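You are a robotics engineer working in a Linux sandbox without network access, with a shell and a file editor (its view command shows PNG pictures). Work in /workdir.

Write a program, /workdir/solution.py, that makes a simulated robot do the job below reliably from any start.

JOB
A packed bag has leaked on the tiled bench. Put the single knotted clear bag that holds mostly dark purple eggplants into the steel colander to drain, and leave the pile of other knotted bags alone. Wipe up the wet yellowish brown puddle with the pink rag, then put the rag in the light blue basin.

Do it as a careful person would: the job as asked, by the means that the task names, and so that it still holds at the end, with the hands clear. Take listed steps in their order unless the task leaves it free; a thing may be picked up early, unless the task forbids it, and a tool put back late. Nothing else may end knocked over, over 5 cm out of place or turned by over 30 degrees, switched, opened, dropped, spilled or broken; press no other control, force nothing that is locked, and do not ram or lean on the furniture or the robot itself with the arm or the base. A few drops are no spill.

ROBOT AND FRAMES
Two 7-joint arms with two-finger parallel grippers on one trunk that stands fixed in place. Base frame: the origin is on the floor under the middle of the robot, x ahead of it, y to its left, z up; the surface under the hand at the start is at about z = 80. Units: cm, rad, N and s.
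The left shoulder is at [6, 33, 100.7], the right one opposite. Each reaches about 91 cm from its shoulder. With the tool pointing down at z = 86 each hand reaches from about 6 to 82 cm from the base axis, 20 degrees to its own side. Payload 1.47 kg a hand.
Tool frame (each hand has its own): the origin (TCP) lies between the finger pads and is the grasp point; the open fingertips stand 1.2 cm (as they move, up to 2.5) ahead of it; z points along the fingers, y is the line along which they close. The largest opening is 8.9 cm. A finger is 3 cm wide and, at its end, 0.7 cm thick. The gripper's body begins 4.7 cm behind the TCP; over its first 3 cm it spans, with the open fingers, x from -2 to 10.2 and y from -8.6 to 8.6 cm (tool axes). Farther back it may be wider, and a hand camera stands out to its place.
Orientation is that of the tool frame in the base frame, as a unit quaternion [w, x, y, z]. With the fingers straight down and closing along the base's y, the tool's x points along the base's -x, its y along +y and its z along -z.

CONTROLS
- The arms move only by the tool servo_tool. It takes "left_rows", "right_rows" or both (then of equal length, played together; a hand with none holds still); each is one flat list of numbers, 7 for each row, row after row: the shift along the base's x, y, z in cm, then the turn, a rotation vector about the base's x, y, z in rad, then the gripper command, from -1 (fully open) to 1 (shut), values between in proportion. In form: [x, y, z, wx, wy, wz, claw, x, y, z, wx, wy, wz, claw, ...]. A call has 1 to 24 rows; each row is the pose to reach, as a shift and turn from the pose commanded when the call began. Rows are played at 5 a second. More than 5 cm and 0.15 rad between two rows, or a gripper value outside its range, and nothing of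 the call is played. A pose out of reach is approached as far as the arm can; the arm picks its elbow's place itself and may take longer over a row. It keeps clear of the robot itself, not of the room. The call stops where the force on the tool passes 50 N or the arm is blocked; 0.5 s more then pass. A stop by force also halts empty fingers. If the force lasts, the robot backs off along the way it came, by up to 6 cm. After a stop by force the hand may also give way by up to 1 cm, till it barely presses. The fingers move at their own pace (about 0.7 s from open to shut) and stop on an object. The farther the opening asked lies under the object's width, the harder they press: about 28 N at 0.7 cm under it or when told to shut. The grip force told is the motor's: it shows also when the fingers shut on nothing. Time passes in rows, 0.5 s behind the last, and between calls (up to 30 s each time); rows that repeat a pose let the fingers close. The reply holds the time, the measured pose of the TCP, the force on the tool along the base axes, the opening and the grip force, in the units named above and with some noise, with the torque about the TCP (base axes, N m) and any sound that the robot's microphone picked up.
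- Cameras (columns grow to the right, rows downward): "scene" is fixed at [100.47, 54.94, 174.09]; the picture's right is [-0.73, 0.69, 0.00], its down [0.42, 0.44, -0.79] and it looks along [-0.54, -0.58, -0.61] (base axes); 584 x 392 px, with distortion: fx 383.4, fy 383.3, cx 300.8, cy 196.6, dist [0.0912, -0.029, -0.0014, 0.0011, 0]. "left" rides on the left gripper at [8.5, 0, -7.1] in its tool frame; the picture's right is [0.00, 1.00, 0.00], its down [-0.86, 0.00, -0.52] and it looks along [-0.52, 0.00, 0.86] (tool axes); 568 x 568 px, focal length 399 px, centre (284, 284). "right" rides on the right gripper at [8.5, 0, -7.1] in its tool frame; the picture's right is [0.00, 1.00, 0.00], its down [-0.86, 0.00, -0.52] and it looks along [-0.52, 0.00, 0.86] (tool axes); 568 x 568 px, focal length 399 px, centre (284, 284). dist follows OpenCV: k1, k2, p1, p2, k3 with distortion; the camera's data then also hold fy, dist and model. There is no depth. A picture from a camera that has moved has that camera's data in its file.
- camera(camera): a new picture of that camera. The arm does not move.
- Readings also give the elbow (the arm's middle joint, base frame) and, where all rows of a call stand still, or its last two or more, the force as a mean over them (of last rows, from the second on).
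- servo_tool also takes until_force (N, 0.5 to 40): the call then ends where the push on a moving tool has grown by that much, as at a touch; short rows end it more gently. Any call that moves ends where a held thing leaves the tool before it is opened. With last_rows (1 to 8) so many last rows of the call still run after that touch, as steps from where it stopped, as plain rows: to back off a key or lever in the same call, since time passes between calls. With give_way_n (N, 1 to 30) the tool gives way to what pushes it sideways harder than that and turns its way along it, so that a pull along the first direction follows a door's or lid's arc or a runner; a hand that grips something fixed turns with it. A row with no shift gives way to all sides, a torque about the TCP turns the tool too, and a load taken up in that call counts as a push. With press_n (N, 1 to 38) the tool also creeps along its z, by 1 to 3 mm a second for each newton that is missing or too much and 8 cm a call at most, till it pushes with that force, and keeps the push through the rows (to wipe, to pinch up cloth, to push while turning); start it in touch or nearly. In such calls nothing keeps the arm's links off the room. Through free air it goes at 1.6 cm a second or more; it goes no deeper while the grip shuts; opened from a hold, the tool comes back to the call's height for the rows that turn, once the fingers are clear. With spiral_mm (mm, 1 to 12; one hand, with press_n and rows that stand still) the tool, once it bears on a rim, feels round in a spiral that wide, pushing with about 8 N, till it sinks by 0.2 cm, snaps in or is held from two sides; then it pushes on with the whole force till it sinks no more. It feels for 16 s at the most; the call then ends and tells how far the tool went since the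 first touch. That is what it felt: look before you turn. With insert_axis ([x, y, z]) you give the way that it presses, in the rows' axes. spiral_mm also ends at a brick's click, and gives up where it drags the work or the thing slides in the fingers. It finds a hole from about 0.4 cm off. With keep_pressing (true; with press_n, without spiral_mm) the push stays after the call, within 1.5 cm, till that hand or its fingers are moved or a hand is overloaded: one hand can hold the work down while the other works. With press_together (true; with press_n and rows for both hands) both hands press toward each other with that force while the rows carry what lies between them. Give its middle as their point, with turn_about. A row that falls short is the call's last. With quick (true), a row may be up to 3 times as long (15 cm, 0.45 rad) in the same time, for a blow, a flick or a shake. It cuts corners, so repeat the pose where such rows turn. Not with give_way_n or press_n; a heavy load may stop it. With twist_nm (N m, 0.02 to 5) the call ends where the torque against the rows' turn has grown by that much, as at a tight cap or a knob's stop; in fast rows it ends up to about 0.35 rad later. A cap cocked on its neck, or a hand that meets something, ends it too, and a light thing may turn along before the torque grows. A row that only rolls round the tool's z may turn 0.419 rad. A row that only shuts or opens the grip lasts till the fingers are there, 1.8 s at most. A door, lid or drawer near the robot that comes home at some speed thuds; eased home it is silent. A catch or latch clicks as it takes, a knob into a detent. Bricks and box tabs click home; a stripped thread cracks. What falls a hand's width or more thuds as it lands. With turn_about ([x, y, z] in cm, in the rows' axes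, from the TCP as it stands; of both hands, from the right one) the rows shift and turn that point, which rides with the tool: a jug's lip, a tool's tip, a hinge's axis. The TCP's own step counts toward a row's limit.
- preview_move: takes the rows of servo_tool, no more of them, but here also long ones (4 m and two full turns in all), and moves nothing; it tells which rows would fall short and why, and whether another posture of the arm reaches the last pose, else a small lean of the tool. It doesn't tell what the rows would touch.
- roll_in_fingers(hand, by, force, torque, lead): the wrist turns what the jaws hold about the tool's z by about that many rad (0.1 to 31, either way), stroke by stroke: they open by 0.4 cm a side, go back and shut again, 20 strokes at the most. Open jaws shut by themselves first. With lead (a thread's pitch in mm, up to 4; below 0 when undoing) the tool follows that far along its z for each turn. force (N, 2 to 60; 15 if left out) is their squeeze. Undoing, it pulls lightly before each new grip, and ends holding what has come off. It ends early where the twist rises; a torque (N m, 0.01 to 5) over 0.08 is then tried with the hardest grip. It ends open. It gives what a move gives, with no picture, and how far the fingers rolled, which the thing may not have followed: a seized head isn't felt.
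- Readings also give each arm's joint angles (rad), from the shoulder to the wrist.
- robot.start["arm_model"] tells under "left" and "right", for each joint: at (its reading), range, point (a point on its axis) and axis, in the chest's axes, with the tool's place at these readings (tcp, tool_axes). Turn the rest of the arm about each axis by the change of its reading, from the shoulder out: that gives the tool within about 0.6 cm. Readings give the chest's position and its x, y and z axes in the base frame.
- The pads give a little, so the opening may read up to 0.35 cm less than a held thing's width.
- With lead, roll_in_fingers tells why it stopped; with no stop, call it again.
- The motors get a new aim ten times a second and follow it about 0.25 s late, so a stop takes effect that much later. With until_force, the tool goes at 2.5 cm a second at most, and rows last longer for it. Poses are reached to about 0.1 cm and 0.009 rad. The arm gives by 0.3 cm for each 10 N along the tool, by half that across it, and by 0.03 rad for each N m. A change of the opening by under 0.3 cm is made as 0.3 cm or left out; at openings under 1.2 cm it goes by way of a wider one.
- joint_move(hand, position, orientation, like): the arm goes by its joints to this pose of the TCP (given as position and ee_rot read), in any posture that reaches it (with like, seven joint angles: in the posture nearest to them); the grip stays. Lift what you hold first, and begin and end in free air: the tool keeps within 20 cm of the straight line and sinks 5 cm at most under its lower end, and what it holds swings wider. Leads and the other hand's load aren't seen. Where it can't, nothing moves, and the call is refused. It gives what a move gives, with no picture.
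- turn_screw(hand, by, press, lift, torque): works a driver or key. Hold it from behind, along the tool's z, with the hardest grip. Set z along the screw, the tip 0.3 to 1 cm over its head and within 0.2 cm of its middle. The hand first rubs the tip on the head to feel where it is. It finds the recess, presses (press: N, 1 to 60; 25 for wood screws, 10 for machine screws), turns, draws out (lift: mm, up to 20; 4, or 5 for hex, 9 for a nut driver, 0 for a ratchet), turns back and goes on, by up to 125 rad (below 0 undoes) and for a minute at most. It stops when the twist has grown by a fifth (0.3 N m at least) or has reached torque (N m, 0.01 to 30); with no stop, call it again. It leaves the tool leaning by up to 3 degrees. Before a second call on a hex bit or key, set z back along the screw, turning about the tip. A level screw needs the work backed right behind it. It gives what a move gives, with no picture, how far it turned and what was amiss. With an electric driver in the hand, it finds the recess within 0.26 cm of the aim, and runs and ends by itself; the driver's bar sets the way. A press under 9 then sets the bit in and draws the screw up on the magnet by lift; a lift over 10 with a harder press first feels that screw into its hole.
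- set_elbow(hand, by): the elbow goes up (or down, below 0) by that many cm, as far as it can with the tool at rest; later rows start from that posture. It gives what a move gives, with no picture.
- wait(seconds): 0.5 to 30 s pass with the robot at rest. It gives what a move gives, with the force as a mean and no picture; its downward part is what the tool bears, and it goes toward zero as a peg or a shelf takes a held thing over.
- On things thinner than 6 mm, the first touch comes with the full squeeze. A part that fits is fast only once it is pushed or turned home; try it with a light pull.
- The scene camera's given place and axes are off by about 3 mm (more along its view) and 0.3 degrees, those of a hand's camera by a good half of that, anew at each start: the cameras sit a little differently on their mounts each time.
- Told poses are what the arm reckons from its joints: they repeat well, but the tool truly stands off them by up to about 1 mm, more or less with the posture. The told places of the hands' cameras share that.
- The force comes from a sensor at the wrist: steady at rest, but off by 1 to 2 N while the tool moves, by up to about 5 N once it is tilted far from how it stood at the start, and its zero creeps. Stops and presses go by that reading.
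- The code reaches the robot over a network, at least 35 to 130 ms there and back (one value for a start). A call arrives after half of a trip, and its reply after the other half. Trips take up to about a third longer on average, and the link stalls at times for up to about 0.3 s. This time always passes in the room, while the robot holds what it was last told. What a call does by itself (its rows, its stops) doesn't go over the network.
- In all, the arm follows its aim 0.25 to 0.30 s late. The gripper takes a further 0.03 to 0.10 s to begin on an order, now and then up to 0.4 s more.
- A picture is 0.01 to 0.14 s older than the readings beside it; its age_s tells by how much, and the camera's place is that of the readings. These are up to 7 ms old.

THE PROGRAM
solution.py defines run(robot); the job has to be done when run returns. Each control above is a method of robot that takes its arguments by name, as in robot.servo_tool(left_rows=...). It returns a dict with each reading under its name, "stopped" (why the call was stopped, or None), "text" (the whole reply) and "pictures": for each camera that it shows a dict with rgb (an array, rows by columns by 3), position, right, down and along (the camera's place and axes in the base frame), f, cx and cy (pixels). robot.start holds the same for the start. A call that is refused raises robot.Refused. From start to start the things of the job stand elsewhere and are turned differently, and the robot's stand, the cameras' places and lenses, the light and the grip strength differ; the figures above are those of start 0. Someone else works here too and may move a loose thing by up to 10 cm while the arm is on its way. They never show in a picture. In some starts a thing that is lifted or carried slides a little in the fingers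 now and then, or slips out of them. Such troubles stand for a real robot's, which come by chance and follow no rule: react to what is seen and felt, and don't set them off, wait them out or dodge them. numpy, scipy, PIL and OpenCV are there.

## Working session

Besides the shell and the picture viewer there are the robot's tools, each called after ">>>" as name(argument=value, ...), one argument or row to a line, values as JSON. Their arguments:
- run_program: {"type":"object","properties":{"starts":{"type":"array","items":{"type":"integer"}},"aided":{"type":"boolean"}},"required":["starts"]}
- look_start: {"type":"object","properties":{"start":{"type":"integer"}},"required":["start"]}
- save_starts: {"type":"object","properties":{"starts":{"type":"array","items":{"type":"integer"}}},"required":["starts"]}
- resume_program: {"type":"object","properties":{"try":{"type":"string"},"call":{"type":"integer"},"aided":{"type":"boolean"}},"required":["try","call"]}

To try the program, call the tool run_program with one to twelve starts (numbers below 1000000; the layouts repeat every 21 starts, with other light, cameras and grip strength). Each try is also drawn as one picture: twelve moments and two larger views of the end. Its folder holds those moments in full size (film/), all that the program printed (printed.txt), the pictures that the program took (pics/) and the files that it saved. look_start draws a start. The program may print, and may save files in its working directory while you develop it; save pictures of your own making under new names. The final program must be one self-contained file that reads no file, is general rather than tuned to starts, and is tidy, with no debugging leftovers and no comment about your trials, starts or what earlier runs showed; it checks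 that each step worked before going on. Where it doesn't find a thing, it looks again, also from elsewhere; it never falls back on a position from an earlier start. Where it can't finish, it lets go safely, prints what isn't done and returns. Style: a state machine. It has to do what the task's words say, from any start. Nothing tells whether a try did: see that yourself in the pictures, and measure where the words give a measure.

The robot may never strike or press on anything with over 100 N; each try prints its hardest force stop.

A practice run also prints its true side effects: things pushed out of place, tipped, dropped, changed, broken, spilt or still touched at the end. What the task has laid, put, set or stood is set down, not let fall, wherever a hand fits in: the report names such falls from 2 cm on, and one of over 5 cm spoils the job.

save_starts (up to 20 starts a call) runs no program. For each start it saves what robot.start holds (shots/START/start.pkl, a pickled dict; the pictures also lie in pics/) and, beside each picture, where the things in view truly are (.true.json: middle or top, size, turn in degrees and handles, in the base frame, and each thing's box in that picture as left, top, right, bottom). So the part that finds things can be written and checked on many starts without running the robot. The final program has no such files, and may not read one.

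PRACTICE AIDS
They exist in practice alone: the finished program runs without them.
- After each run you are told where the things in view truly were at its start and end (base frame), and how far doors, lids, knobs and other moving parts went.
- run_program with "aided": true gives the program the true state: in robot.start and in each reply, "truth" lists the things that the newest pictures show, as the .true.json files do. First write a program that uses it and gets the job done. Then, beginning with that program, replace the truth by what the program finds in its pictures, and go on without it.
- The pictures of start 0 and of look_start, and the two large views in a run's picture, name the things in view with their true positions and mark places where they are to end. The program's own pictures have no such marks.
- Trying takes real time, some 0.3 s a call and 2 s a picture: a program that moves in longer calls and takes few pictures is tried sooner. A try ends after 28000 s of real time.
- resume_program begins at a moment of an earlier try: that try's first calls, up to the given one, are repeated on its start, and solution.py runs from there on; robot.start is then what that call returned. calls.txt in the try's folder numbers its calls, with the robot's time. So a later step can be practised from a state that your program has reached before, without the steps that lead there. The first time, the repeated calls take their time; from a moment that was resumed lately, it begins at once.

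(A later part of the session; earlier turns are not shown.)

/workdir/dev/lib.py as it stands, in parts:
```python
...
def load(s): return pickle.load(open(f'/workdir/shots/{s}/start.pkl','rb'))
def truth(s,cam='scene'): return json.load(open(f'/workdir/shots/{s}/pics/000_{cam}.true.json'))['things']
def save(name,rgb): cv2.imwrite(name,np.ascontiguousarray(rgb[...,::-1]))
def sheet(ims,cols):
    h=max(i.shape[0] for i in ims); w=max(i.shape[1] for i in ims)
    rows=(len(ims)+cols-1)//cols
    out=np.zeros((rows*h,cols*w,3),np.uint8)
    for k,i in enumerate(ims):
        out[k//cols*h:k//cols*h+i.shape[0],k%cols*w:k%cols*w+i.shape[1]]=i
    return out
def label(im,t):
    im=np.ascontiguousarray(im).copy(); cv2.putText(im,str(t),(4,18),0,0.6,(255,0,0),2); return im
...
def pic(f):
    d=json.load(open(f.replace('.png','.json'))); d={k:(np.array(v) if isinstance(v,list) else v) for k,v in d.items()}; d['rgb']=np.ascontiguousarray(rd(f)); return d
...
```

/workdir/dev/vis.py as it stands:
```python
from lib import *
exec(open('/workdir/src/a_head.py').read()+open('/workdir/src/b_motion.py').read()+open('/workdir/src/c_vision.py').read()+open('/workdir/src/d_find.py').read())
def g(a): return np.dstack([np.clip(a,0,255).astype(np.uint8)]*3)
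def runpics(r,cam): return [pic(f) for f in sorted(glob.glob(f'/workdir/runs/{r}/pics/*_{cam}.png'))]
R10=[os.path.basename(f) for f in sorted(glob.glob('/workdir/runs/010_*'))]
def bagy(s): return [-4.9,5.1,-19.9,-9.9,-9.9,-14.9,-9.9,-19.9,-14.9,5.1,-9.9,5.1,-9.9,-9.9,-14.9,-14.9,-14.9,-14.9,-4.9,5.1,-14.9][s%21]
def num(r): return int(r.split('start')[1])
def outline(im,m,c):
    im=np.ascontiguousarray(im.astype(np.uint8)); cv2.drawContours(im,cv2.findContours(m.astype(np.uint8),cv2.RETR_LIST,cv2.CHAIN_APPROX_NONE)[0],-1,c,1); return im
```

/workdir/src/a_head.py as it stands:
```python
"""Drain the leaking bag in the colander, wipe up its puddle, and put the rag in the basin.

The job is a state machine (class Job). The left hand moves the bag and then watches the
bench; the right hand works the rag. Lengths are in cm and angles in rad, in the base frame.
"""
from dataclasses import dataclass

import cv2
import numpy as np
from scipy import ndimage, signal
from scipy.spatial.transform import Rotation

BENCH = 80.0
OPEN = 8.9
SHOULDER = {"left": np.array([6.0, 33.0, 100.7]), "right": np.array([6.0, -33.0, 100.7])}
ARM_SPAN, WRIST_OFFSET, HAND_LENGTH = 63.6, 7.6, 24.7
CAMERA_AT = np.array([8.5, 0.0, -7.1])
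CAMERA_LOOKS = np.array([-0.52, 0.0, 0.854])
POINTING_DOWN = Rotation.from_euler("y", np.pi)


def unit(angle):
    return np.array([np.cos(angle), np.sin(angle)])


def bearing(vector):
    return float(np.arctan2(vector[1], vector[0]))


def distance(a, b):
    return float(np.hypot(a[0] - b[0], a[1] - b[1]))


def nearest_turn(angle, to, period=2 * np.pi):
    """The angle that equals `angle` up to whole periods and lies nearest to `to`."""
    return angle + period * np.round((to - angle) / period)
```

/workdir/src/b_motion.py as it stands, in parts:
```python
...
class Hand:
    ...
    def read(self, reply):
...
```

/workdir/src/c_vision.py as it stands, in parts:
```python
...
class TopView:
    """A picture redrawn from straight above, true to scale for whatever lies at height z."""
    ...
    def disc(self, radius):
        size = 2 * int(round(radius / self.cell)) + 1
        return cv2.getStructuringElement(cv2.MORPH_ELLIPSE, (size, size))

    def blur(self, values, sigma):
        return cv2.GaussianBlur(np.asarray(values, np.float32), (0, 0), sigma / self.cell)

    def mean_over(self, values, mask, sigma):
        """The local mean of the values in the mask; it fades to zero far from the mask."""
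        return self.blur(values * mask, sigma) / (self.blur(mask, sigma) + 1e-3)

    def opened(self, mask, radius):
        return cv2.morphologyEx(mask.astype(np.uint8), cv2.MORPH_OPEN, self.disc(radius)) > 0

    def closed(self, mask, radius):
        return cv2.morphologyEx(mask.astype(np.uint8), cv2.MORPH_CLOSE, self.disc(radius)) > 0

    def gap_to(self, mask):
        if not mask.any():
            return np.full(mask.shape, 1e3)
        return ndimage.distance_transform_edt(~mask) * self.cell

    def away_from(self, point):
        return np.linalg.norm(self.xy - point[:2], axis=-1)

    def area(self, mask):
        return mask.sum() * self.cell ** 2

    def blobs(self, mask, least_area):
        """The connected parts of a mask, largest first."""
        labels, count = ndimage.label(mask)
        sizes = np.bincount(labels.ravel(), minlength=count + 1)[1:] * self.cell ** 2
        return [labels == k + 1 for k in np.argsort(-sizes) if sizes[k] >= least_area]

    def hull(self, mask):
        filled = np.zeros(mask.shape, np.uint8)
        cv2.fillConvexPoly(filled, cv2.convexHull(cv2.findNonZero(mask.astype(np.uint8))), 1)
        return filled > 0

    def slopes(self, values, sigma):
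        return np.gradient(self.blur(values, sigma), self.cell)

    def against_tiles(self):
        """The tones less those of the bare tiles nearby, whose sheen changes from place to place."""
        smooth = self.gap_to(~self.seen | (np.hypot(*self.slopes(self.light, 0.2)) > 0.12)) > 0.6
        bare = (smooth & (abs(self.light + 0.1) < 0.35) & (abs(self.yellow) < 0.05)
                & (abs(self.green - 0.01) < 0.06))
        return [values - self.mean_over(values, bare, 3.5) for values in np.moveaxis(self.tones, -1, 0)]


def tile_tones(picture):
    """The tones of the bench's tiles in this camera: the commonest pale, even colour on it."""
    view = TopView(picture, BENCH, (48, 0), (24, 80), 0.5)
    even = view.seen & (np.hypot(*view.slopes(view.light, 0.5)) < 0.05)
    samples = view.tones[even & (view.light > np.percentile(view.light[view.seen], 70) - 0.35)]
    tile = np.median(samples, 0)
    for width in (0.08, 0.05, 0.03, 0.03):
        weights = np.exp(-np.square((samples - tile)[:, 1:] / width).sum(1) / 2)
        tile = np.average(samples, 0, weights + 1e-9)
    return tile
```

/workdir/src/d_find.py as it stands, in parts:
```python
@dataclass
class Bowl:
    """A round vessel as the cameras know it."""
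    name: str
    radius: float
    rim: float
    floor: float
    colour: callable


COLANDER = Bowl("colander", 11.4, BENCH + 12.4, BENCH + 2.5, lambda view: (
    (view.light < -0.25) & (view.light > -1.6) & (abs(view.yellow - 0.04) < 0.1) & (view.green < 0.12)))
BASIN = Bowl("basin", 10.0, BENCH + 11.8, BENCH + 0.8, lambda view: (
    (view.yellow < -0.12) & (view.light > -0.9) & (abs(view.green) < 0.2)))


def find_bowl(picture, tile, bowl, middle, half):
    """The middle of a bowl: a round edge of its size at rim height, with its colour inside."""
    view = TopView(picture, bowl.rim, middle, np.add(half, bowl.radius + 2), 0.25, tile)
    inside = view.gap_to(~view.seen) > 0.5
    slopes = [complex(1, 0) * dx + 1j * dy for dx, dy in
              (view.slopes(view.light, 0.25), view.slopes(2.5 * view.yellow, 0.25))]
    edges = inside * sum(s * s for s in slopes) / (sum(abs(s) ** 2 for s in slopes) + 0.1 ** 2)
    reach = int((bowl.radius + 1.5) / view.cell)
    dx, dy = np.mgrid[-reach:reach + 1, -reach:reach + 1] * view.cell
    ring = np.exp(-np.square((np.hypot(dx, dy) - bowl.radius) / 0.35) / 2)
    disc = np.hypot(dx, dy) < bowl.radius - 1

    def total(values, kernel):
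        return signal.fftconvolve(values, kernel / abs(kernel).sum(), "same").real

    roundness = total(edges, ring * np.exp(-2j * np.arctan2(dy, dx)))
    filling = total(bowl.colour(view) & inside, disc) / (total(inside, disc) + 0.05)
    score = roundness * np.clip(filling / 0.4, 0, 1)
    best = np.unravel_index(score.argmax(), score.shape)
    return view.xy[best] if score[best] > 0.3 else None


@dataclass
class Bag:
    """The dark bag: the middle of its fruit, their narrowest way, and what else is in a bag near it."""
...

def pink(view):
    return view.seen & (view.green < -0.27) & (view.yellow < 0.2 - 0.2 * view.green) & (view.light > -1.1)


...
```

View /workdir/dev/s0.png

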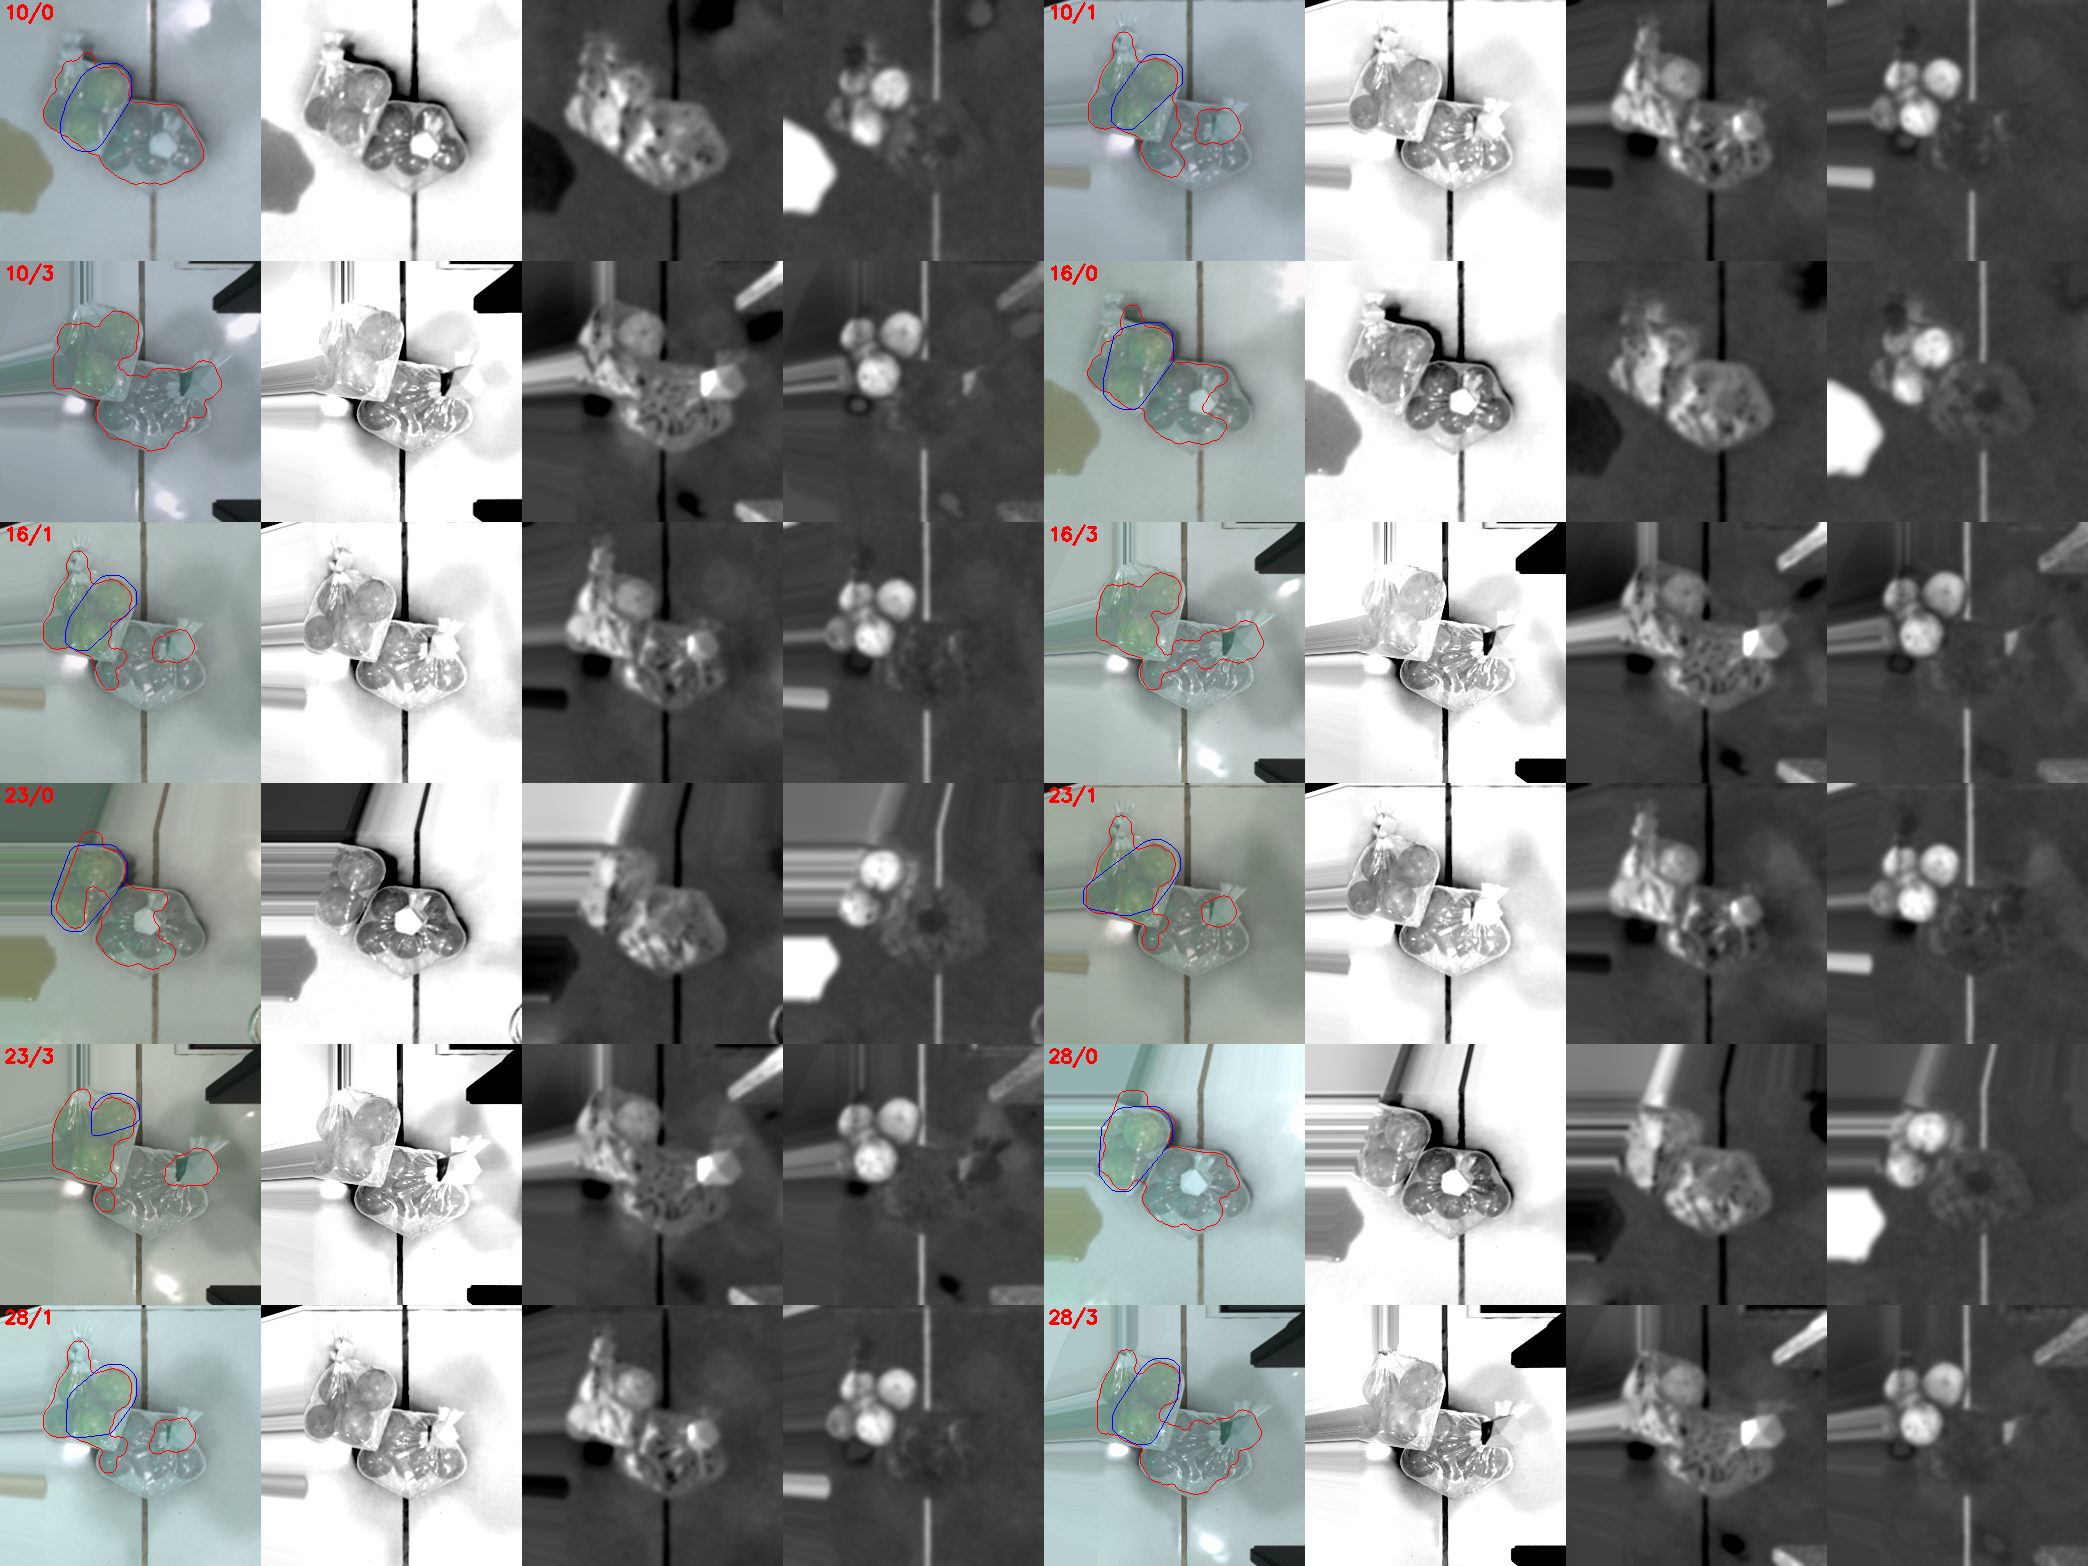

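```bash
cd /workdir/dev; cat > t1.py <<'E'
from vis import *
import sys
def parts(view):
    light, yellow, green = view.against_tiles()
    tint = view.blur(green - yellow / 2, 0.3)
    matt = view.blur(cv2.morphologyEx(light.astype(np.float32), cv2.MORPH_OPEN, view.disc(0.3)),0.15)
    filmed = view.seen & (tint > 0.008) & (light > -0.9) & (yellow > -0.15) & (green < 0.25)
    green_fruit = view.opened(filmed & (view.blur(yellow + green, 0.25) > 0.06) & (matt < -0.08), 0.7)
    others = np.zeros_like(filmed)
    for blob in view.blobs(view.closed(green_fruit, 1.2), 10):
        others |= view.hull(blob)
    dark = view.opened(filmed & (matt < -0.2) & (view.gap_to(others)>0.7), 0.6)
    return dark,others,matt,tint
ims=[]
def show(p,t,by,tag):
    v=TopView(p,BENCH+2,(36,by-2),11,0.15,t)
    dark,others,matt,tint=parts(v)
    ims.extend([label(cv2.resize(outline(outline(v.rgb,dark,(255,0,0)),others,(0,0,255)),None,fx=1.4,fy=1.4),tag)])
for r in R10[:5]:
    s=num(r); P=runpics(r,'left'); t=tile_tones(P[0])
    for i in (0,1,3,5):
        show(P[i],t,bagy(s),f'{s}/{i}')
for s in range(30):
    p=load(s)['pictures']['left']; show(p,tile_tones(p),bagy(s),f'{s}')
for s in range(10):
    p=load(s)['pictures']['scene']; show(p,tile_tones(p),bagy(s),f'{s}')
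save('s0.png',sheet(ims,10))
E
python t1.py
```

```text
(no output)
```

View /workdir/dev/s0.png

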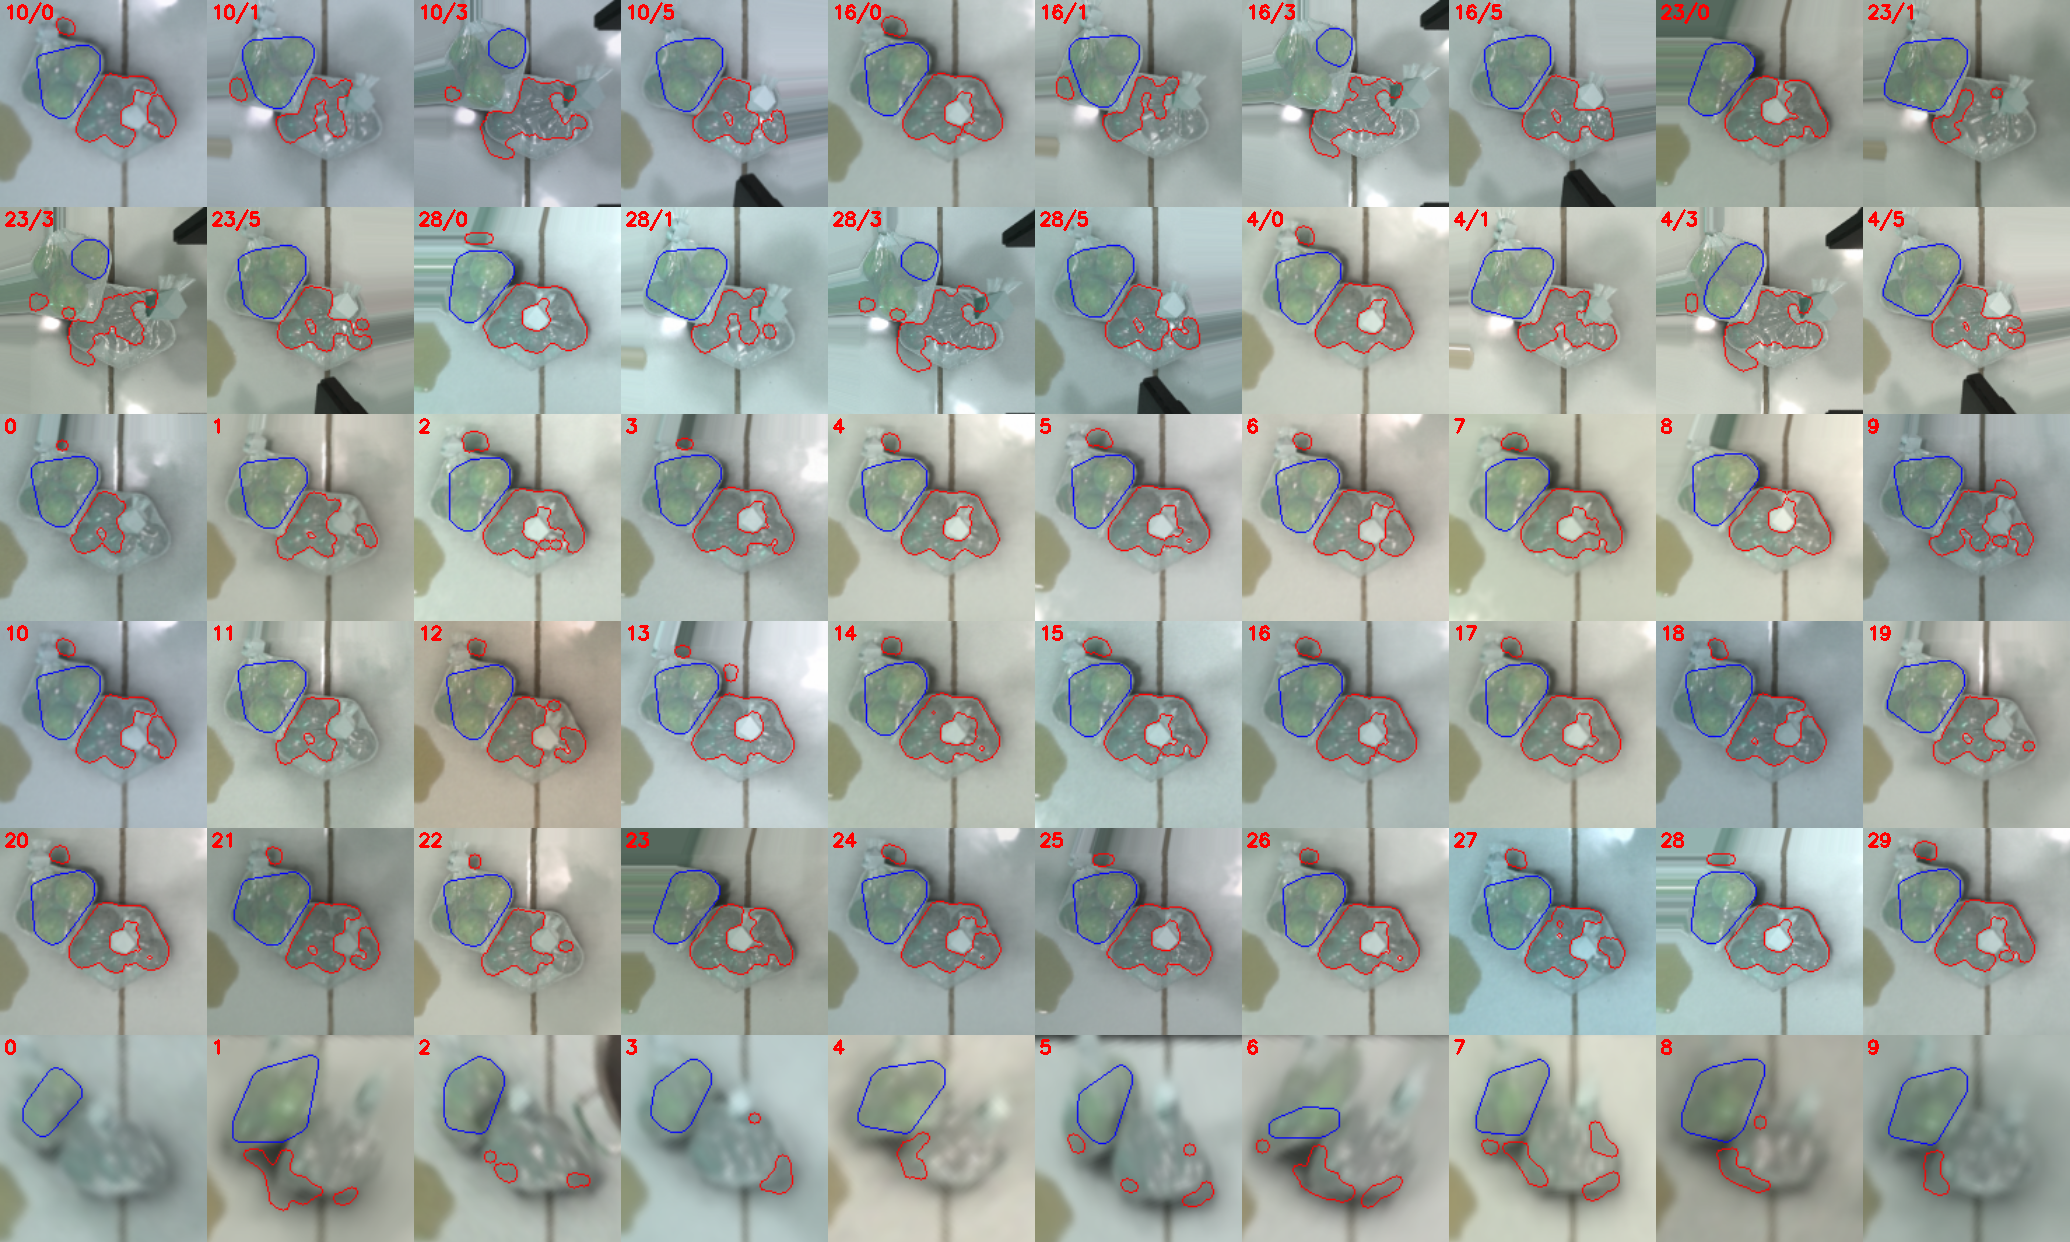

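```bash
cd /workdir/dev; cat > t1.py <<'E'
from vis import *
import sys
def parts(view):
    light, yellow, green = view.against_tiles()
    tint = view.blur(green - yellow / 2, 0.3)
    matt = view.blur(cv2.morphologyEx(light.astype(np.float32), cv2.MORPH_OPEN, view.disc(0.3)),0.15)
    crinkle = view.blur(np.minimum(np.hypot(*view.slopes(view.light, 0.1)),0.3),0.35)
    plain = view.seen & (light > -0.9) & (yellow > -0.15) & (green < 0.25)
    film = plain & (tint + 0.1*crinkle > 0.03)
    film = view.opened(ndimage.binary_fill_holes(view.closed(film, 0.4)), 0.8)
    green_fruit = view.opened(film & (view.blur(yellow + green, 0.25) > 0.06) & (matt < -0.05), 0.7)
    others = np.zeros_like(film)
    for blob in view.blobs(view.closed(green_fruit, 1.2), 8):
        others |= view.hull(blob)
    free = film & (view.gap_to(others)>0.9)
    body=np.zeros_like(film); fruit=body
    for core in view.blobs(view.opened(free, 2.4), 30)[:1]:
        body = free & (view.gap_to(core) < 1.0)
        fruit = view.hull(view.opened(body & (matt < 0.6*np.percentile(matt[body],35)),0.6)|(view.gap_to(~core)>2))
    return film,others,body,fruit
ims=[]
def show(p,t,by,tag):
    v=TopView(p,BENCH+2,(36,by-2),11,0.15,t)
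    film,others,body,fruit=parts(v)
    im=outline(outline(outline(outline(v.rgb,film,(255,255,0)),others,(0,0,255)),body,(0,255,0)),fruit,(255,0,0))
    ims.extend([label(cv2.resize(im,None,fx=1.4,fy=1.4),tag)])
for r in R10[:5]:
    s=num(r); P=runpics(r,'left'); t=tile_tones(P[0])
    for i in (2,1,3,5):
        show(P[i],t,bagy(s),f'{s}/{i}')
for s in range(30):
    p=load(s)['pictures']['left']; show(p,tile_tones(p),bagy(s),f'{s}')
for s in range(10):
    p=load(s)['pictures']['scene']; show(p,tile_tones(p),bagy(s),f'{s}')
save('s0.png',sheet(ims,10))
E
python t1.py
```

```text
(no output)
```

View /workdir/dev/s0.png

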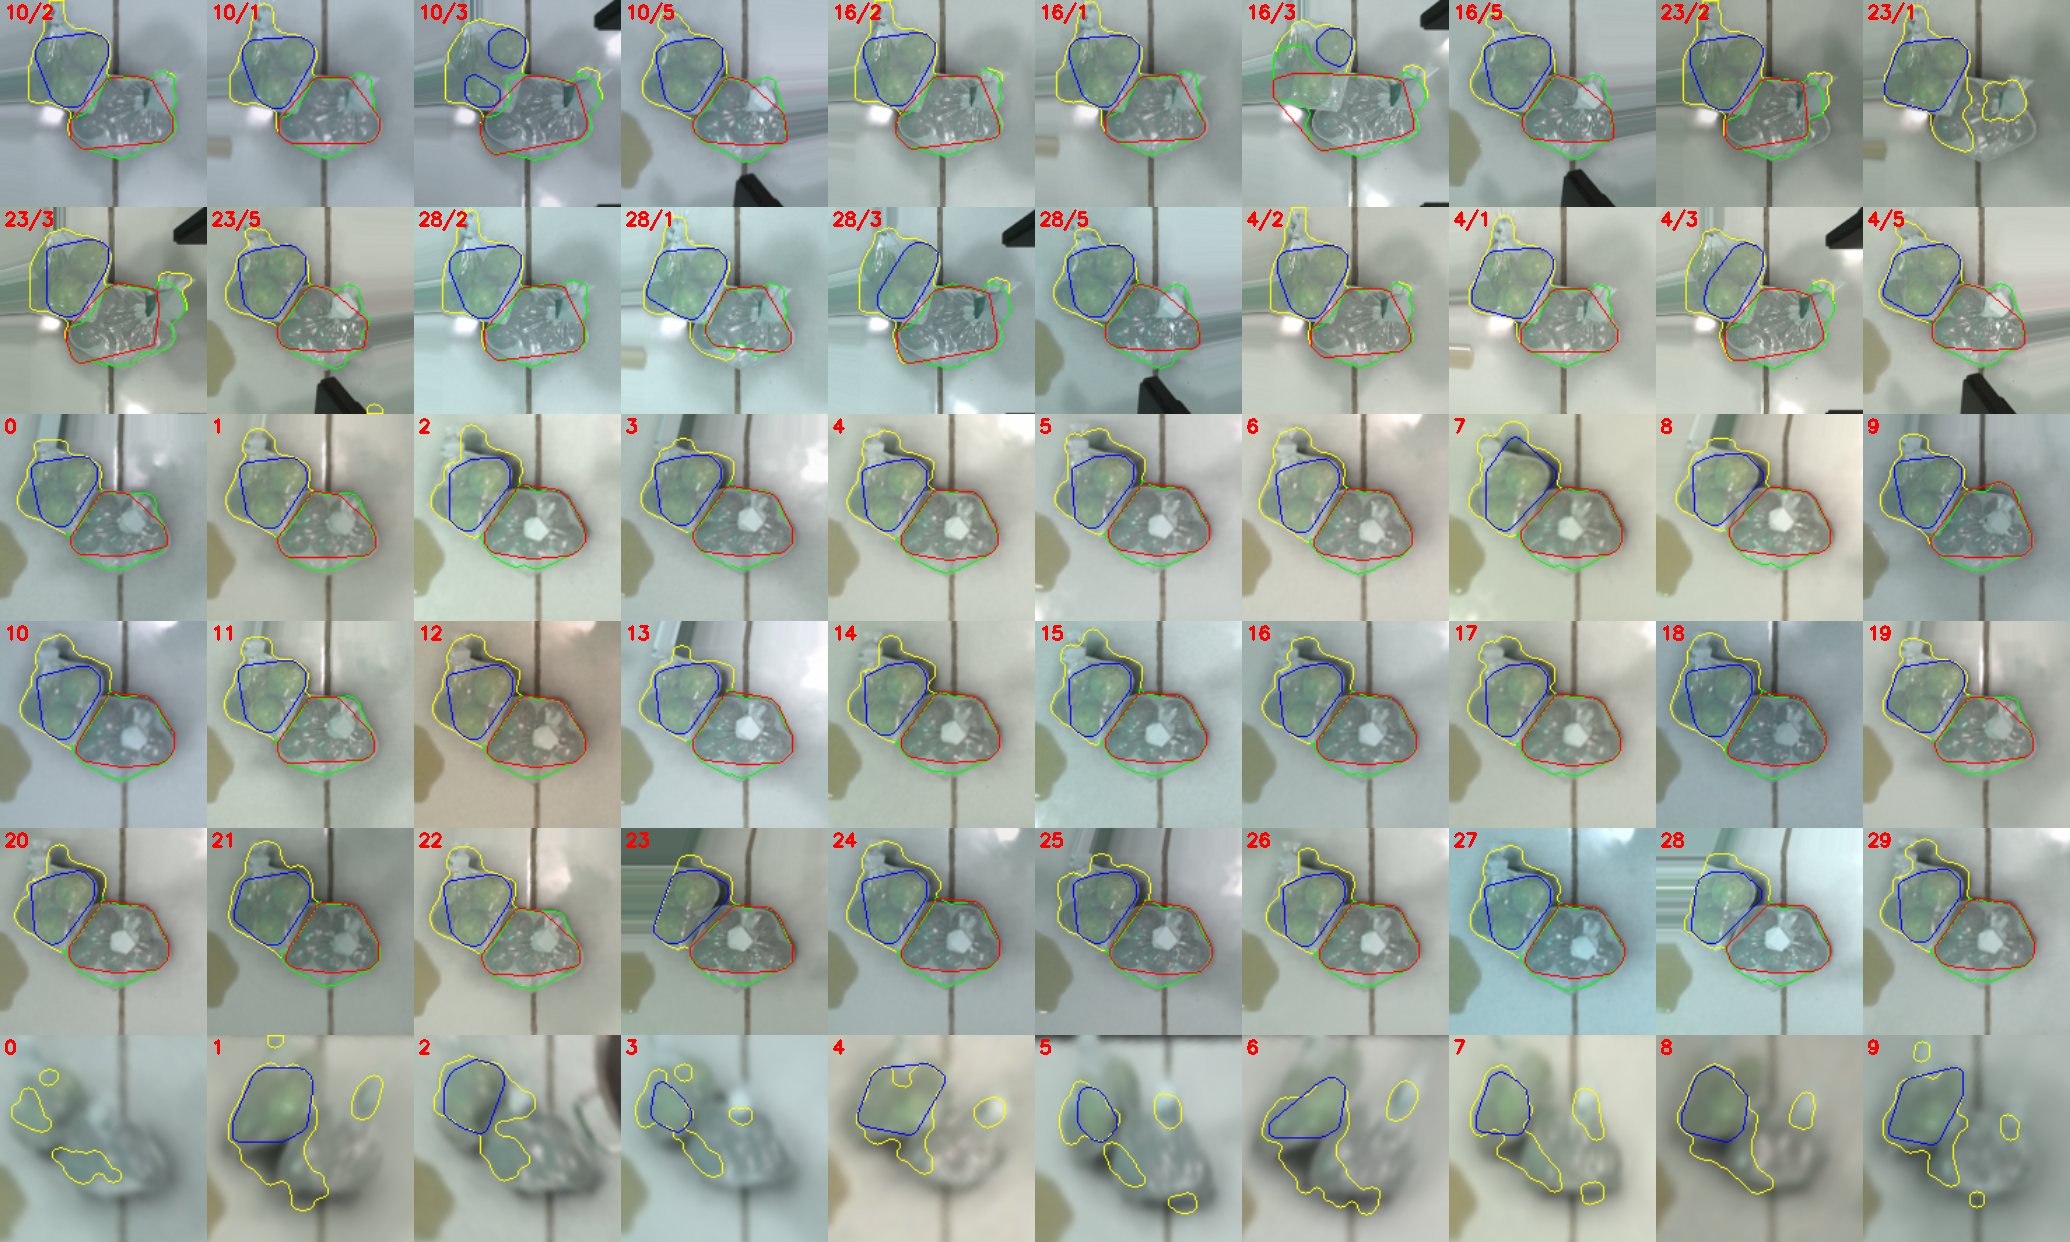

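```bash
cd /workdir; python - <<'E'
import re
p='src/c_vision.py'; s=open(p).read()
old=s[s.index("        bare = (smooth &"):s.index("def tile_tones")]
new='''        bare = (smooth & (abs(self.light + 0.1) < 0.35) & (abs(self.yellow) < 0.05)
                & (abs(self.green - 0.01) < 0.06))
        for _ in range(2):
            light, yellow, green = (values - self.mean_over(values, bare, 3.5)
                                    for values in (self.light, self.yellow, self.green))
            bare &= self.gap_to(self.blur(green - yellow / 2, 0.4) > 0.012) > 0.8
        return light, yellow, green


'''
s=s.replace(old,new); open(p,'w').write(s)
p='src/d_find.py'; s=open(p).read()
old=s[s.index("@dataclass\nclass Bag"):s.index("def pink(")]
new='''@dataclass
class Bag:
    """The dark bag: the middle of its fruit, their narrowest way, and points of other bags near it."""
    middle: np.ndarray
    across: float
    neighbours: np.ndarray


def bag_films(view):
    """Masks of the bags' film, which is crinkled and tints what is behind it, and of green fruit
    in it; also the lightness without the film's glints."""
    light, yellow, green = view.against_tiles()
    matt = view.blur(cv2.morphologyEx(light, cv2.MORPH_OPEN, view.disc(0.3)), 0.15)
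    crinkle = view.blur(np.minimum(np.hypot(*view.slopes(view.light, 0.1)), 0.3), 0.35)
    film = (view.seen & (view.blur(green - yellow / 2, 0.3) + 0.1 * crinkle > 0.03)
            & (light > -0.9) & (yellow > -0.15) & (green < 0.25))
    film = view.opened(ndimage.binary_fill_holes(view.closed(film, 0.4)), 0.8)
    green_fruit = view.opened(film & (view.blur(yellow + green, 0.25) > 0.06) & (matt < -0.05), 0.7)
    greens = np.zeros_like(film)
    for blob in view.blobs(view.closed(green_fruit, 1.2), 8):
        greens |= view.hull(blob)
    return film, greens, matt


def find_bag(picture, tile, middle, half, colander=None):
    """The bag of dark fruit that lies on the open tiles."""
    view = TopView(picture, BENCH + 2, middle, half, 0.15 if np.max(half) < 25 else 0.22, tile)
    film, greens, matt = bag_films(view)
    free = film & (view.gap_to(greens) > 0.9)
    if colander is not None:
        free &= ~view.hidden_by(colander, COLANDER)
    tiles = (view.light > -0.45) & (abs(view.yellow) < 0.06) & (abs(view.green) < 0.07) & ~film
    best, best_score = None, 0.3
    for core in view.blobs(view.opened(free, 2.4), 35):
        body = free & (view.gap_to(core) < 1)
        gap = view.gap_to(body)
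        around = (gap > 1.5) & (gap < 4) & (view.gap_to(greens) > 2.5)
        darkness = -np.percentile(matt[body], 35)
        score = (tiles & view.seen)[around].mean() * min(darkness / 0.2, 1)
        if view.area(body) < 115 and darkness < 0.55 and score > best_score:
            fruit = view.opened(body & (matt < -0.6 * darkness), 0.6) | (view.gap_to(~core) > 2)
            best, best_score = (body, view.hull(fruit)), score
    if best is None:
        return None
    body, fruit = best
    points = view.xy[fruit]
    across = bearing(np.linalg.eigh(np.cov(points.T))[1][:, 0])
    axes = np.array([unit(across), unit(across + np.pi / 2)])
    spread = points @ axes.T
    others = film & (view.gap_to(greens) < 2.5) & (view.gap_to(body) > 0.8)
    return Bag((spread.min(0) + spread.max(0)) / 2 @ axes, across, view.xy[others][::7])


'''
s=s.replace(old,new); open(p,'w').write(s)
p='src/c_vision.py'; s=open(p).read()
s=s.replace('''    def area(self, mask):''','''    def hidden_by(self, middle, bowl):
        """The cells that a bowl standing at `middle` covers or hides from the camera."""
        hidden = np.zeros(self.seen.shape, bool)
        for share in np.linspace(0, 1, 5):
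            scale = (self.eye[2] - self.z) / max(self.eye[2] - BENCH - share * (bowl.rim - BENCH), 1)
            hidden |= (self.away_from(self.eye[:2] + scale * (middle - self.eye[:2]))
                       < scale * bowl.radius * (0.6 + 0.45 * np.sqrt(share)))
        return hidden

    def area(self, mask):''')
open(p,'w').write(s)
E
cd dev; cat > t_bag.py <<'E'
from vis import *
import time
np.set_printoptions(precision=2,suppress=True)
E={}
def test(tag,s,cam,p,t,T,wide=True):
    by=bagy(s)
    b=find_bag(p,t,*(((45,0),(25,70)) if wide else ((37,by),15)),np.array(T['colander']['centre'][:2]))
    e=[np.nan]*3 if b is None else np.r_[b.middle-(37,by),nearest_turn(b.across,0,np.pi)]
    E.setdefault((tag,wide),[]).append(e)
    if np.hypot(*e[:2])>2.0: print('BAD',tag,s,e)
t0=time.time()
for s in range(80):
    d=load(s); T={t['name']:t for t in truth(s)}
    for cam,p in d['pictures'].items(): test(cam,s,cam,p,tile_tones(p),T)
    p=d['pictures']['left']; test('left',s,'left',p,tile_tones(p),T,False)
for r in R10:
    s=num(r); T={t['name']:t for t in truth(s)}
    for cam in ('left','right'):
        P=runpics(r,cam); t=tile_tones(P[0])
        for i,p in enumerate(P[1:]):
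            test(f'{cam}{i+1}',s,cam,p,t,T)
            if cam=='left':test(f'{cam}{i+1}',s,cam,p,t,T,False)
for k in sorted(E):
    a=np.array(E[k],float); ok=~np.isnan(a[:,0])
    if ok.any(): print(k,f'{ok.sum()}/{len(a)}',a[ok].mean(0),a[ok].std(0),np.abs(a[ok]).max(0))
print(time.time()-t0)
E
python t_bag.py
```

```text
BAD scene 0 [ 0.84 -5.02 -1.44]
BAD scene 8 [ 7.58 19.46 -1.34]
BAD scene 9 [-11.73 -67.13  -0.82]
BAD scene 15 [-0.69 -2.59  0.13]
BAD scene 23 [-0.36 -2.25  0.57]
BAD scene 24 [-0.07 -2.83 -0.82]
BAD scene 27 [ 1.59 -2.6  -0.25]
BAD scene 28 [24.85 44.62 -0.16]
BAD scene 30 [ 1.55 -3.25 -0.81]
BAD scene 34 [ 1.28 -2.29 -0.51]
BAD scene 42 [ 2.06 -2.16 -1.34]
BAD scene 46 [-1.12 -3.91 -1.08]
BAD scene 51 [-11.9  -63.04   1.52]
BAD scene 52 [ 1.17 -1.91 -0.99]
BAD scene 54 [-0.17 -2.2   0.24]
BAD scene 58 [ 7.39 18.42 -1.28]
BAD scene 63 [-0.95 -3.85  1.28]
BAD scene 72 [  6.17 -56.06  -0.7 ]
BAD scene 74 [ 0.82 -3.16 -1.08]
BAD scene 75 [ 0.4  -2.85 -0.85]
BAD scene 79 [ 5.05 17.92  1.34]
BAD left1 23 [ 1.79 14.65 -1.46]
('left', False) 80/80 [-0.37 -0.12  0.09] [0.24 0.26 0.09] [0.89 1.3  0.67]
('left', True) 80/80 [-0.37 -0.12  0.09] [0.27 0.32 0.13] [0.93 1.45 0.9 ]
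('left1', False) 7/8 [ 0.07 -0.39  0.12] [0.25 0.41 0.06] [0.47 1.2  0.21]
('left1', True) 8/8 [0.33 1.33 0.05] [0.63 5.05 0.6 ] [ 1.79 14.65  1.46]
('left2', False) 8/8 [ 0.41 -0.75  0.37] [0.22 0.26 0.11] [0.72 1.19 0.58]
('left2', True) 8/8 [ 0.4  -0.84  0.4 ] [0.26 0.23 0.12] [0.72 1.17 0.6 ]
('left3', False) 8/8 [ 0.5  -0.7   0.42] [0.21 0.25 0.08] [0.71 1.1  0.59]
('left3', True) 8/8 [ 0.48 -0.73  0.44] [0.23 0.22 0.09] [0.77 1.03 0.57]
('left5', False) 8/8 [-0.05 -0.26 -0.14] [0.09 0.21 0.02] [0.24 0.65 0.16]
('left5', True) 8/8 [-0.02 -0.23 -0.16] [0.1  0.17 0.02] [0.19 0.57 0.2 ]
('right', True) 41/80 [0.53 0.18 0.4 ] [0.42 0.32 0.62] [1.27 0.97 1.55]
('right4', True) 1/8 [0.04 0.93 0.62] [0. 0. 0.] [0.04 0.93 0.62]
('scene', True) 31/80 [ 1.26 -4.42 -0.34] [ 5.81 21.4   0.88] [24.85 67.13  1.55]
44.20176434516907
```

```bash
cd /workdir/dev; cat > t1.py <<'E'
from vis import *
np.set_printoptions(precision=2,suppress=True)
ims=[];C={}
def show(p,t,by,tag,force=False,dy=0):
    b=find_bag(p,t,(37,by+dy),15)
    v=TopView(p,BENCH+2,(36,by-2+dy),11,0.15,t)
    film,greens,matt=bag_films(v)
    if b is not None:
        cr=v.blur(np.minimum(np.hypot(*v.slopes(v.light, 0.1)), 0.3), 0.35)
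        C.setdefault(tag.split('/')[-1] if '/' in tag else 'st',[]).append(np.median(cr[v.away_from(b.middle)<3.5]))
    if force or b is None or abs(nearest_turn(b.across,0,np.pi))>.2 or np.hypot(*(b.middle-(36.7,by)))>.7:
        free=film&(v.gap_to(greens)>.9)
        im=outline(outline(outline(v.rgb,film,(255,255,0)),greens,(0,0,255)),v.opened(free,2.4),(0,255,0))
        ims.append(label(cv2.resize(im,None,fx=1.6,fy=1.6),tag))
        print(tag,None if b is None else (b.middle-(37,by),round(nearest_turn(b.across,0,np.pi),2)))
for s in range(80):
    p=load(s)['pictures']['left']; show(p,tile_tones(p),bagy(s),f'{s}')
P=runpics('010_start23','left'); t=tile_tones(P[0])
show(P[1],t,bagy(23),'23/1',True);show(P[1],t,bagy(23),'23/f',True,14)
save('s0.png',sheet(ims,6))
for k,a in C.items(): print(k,np.min(a),np.median(a))
E
python t1.py
```

```text
9 (array([ 0.01, -0.79]), np.float64(0.25))
22 (array([ 0.14, -0.62]), np.float64(0.06))
53 (array([ 0.09, -1.3 ]), np.float64(0.67))
67 (array([0.36, 0.25]), np.float64(-0.08))
23/1 None
23/f (array([ 3.95, 16.25]), np.float64(-1.05))
st 0.19247791 0.2041001
f 0.16476434 0.16476434
```

View /workdir/dev/s0.png

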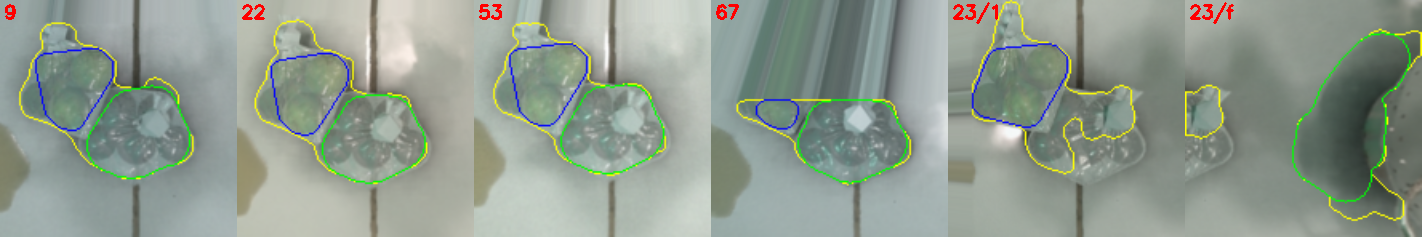

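```bash
cd /workdir; python - <<'E'
p='src/d_find.py'; s=open(p).read()
s=s.replace('''    crinkle = view.blur(np.minimum(np.hypot(*view.slopes(view.light, 0.1)), 0.3), 0.35)
    film = (view.seen & (view.blur(green - yellow / 2, 0.3) + 0.1 * crinkle > 0.03)
''','''    film = (view.seen & (view.blur(green - yellow / 2, 0.3) + 1.3 * view.crinkle() > 0.03)
''')
s=s.replace('''        if view.area(body) < 115 and darkness < 0.55 and score > best_score:
            fruit = view.opened(body & (matt < -0.6 * darkness), 0.6)''','''        if (view.area(body) < 115 and darkness < 0.55 and score > best_score
                and np.percentile(view.crinkle()[core], 30) > 0.008):
            fruit = view.opened(body & (matt < -0.5 * darkness), 0.6)''')
s=s.replace('''    spread = points @ axes.T
''','''    middles = [(spread.min(0) + spread.max(0)) / 2 for spread in (points @ axes.T, view.xy[body] @ axes.T)]
''').replace("Bag((spread.min(0) + spread.max(0)) / 2 @ axes","Bag(np.mean(middles, 0) @ axes")
open(p,'w').write(s)
p='src/c_vision.py'; s=open(p).read()
s=s.replace('''    def against_tiles(self):''','''    def crinkle(self):
        """How much fine detail there is around each cell."""
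        return self.blur(np.minimum(abs(self.light - self.blur(self.light, 0.3)), 0.03), 0.35)

    def against_tiles(self):''')
open(p,'w').write(s)
E
cd dev; sed -i 's/cr=v.blur(np.minimum.*/cr=v.crinkle()/; s/np.median(cr\[\(.*\)\]))/np.percentile(cr[\1],30))/; s/(36.7,by)/(37,by)/' t1.py; python t1.py; sed -i "s/for cam,p in d\['pictures'\].items(): test/for cam,p in d['pictures'].items():\n        if cam!='scene': test/" t_bag.py; python t_bag.py
```

```text
22 (array([ 0.52, -0.62]), np.float64(0.05))
47 (array([-0.18, -0.45]), np.float64(0.2))
62 (array([ 0.69, -0.32]), np.float64(-0.1))
67 (array([0.88, 0.1 ]), np.float64(-0.08))
23/1 (array([ 0.39, -0.13]), np.float64(0.03))
23/f (array([0.01, 1.65]), np.float64(-1.03))
st 0.019921735 0.021350322
1 0.02204943 0.02204943
f 0.02261172 0.02261172
BAD right4 62 [ 1.05 -4.79 -0.05]
BAD right1 75 [ 1.7  -1.15  0.17]
('left', False) 80/80 [-0.12 -0.18  0.1 ] [0.27 0.22 0.06] [0.88 0.62 0.2 ]
('left', True) 80/80 [-0.11 -0.15  0.08] [0.28 0.2  0.07] [0.9  0.54 0.19]
('left1', False) 8/8 [ 0.32 -0.15  0.07] [0.2  0.18 0.03] [0.53 0.38 0.12]
('left1', True) 8/8 [ 0.3  -0.12  0.07] [0.17 0.2  0.03] [0.5  0.35 0.12]
('left2', False) 8/8 [0.72 0.06 0.49] [0.3  0.2  0.09] [1.03 0.41 0.59]
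('left2', True) 8/8 [0.71 0.05 0.49] [0.31 0.21 0.1 ] [1.05 0.36 0.6 ]
('left3', False) 8/8 [0.47 0.24 0.54] [0.19 0.28 0.07] [0.78 0.6  0.65]
('left3', True) 8/8 [0.46 0.19 0.54] [0.29 0.34 0.08] [0.8  0.79 0.67]
('left5', False) 8/8 [ 0.25 -0.35 -0.15] [0.16 0.17 0.1 ] [0.56 0.69 0.42]
('left5', True) 8/8 [ 0.23 -0.32 -0.18] [0.16 0.17 0.1 ] [0.52 0.59 0.45]
('right', True) 43/80 [0.83 0.42 0.58] [0.34 0.46 0.32] [1.63 1.44 1.44]
('right1', True) 4/8 [0.9  0.03 0.31] [0.87 1.06 0.17] [1.77 1.36 0.53]
('right4', True) 2/8 [ 0.34 -1.96  0.32] [0.71 2.83 0.37] [1.05 4.79 0.69]
34.48658537864685
```

View /workdir/dev/s0.png

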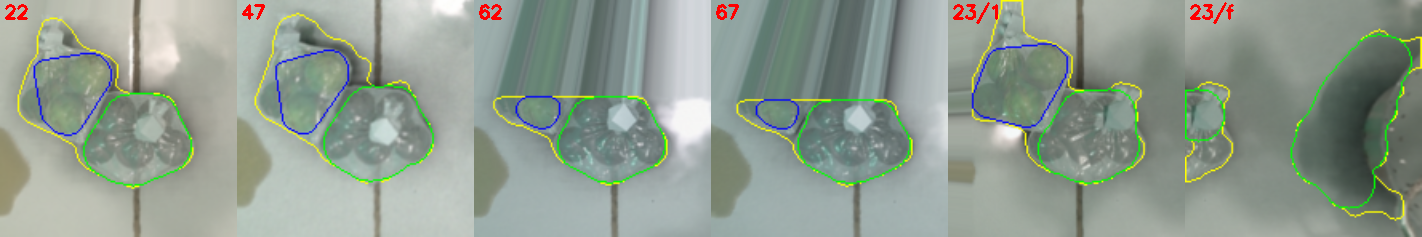

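```bash
cd /workdir/dev; ls ../runs/007_start3/pics/*.png | xargs -n1 basename | tr '\n' ' '; cat > t2.py <<'E'
from vis import *
ims=[]
d='/workdir/runs/007_start3/pics/'
t=tile_tones(pic(d+'000_left.png'))
for n in ('045','055','069','081','094'):
    p=pic(d+n+'_left.png')
    v=TopView(p,BENCH,(41,bagy(3)-16.1),12,0.1,t)
    l,y,gr=v.against_tiles()
    ims+=[label(v.rgb.astype(np.uint8),n),g(60+y*800),g(60+gr*1600),g(200+l*300)]
    print(p['position'])
save('s0.png',sheet(ims,8))
E
python t2.py
```

```text
045_left.png 050_left.png 055_left.png 065_left.png 069_left.png 078_left.png 081_left.png 091_left.png 094_left.png Traceback (most recent call last):
  File "/workdir/dev/t2.py", line 4, in <module>
    t=tile_tones(pic(d+'000_left.png'))
                 ~~~^^^^^^^^^^^^^^^^^^
  File "/workdir/dev/lib.py", line 17, in pic
    d=json.load(open(f.replace('.png','.json'))); d={k:(np.array(v) if isinstance(v,list) else v) for k,v in d.items()}; d['rgb']=np.ascontiguousarray(rd(f)); return d
                ~~~~^^^^^^^^^^^^^^^^^^^^^^^^^^^
FileNotFoundError: [Errno 2] No such file or directory: '/workdir/runs/007_start3/pics/000_left.json'
```

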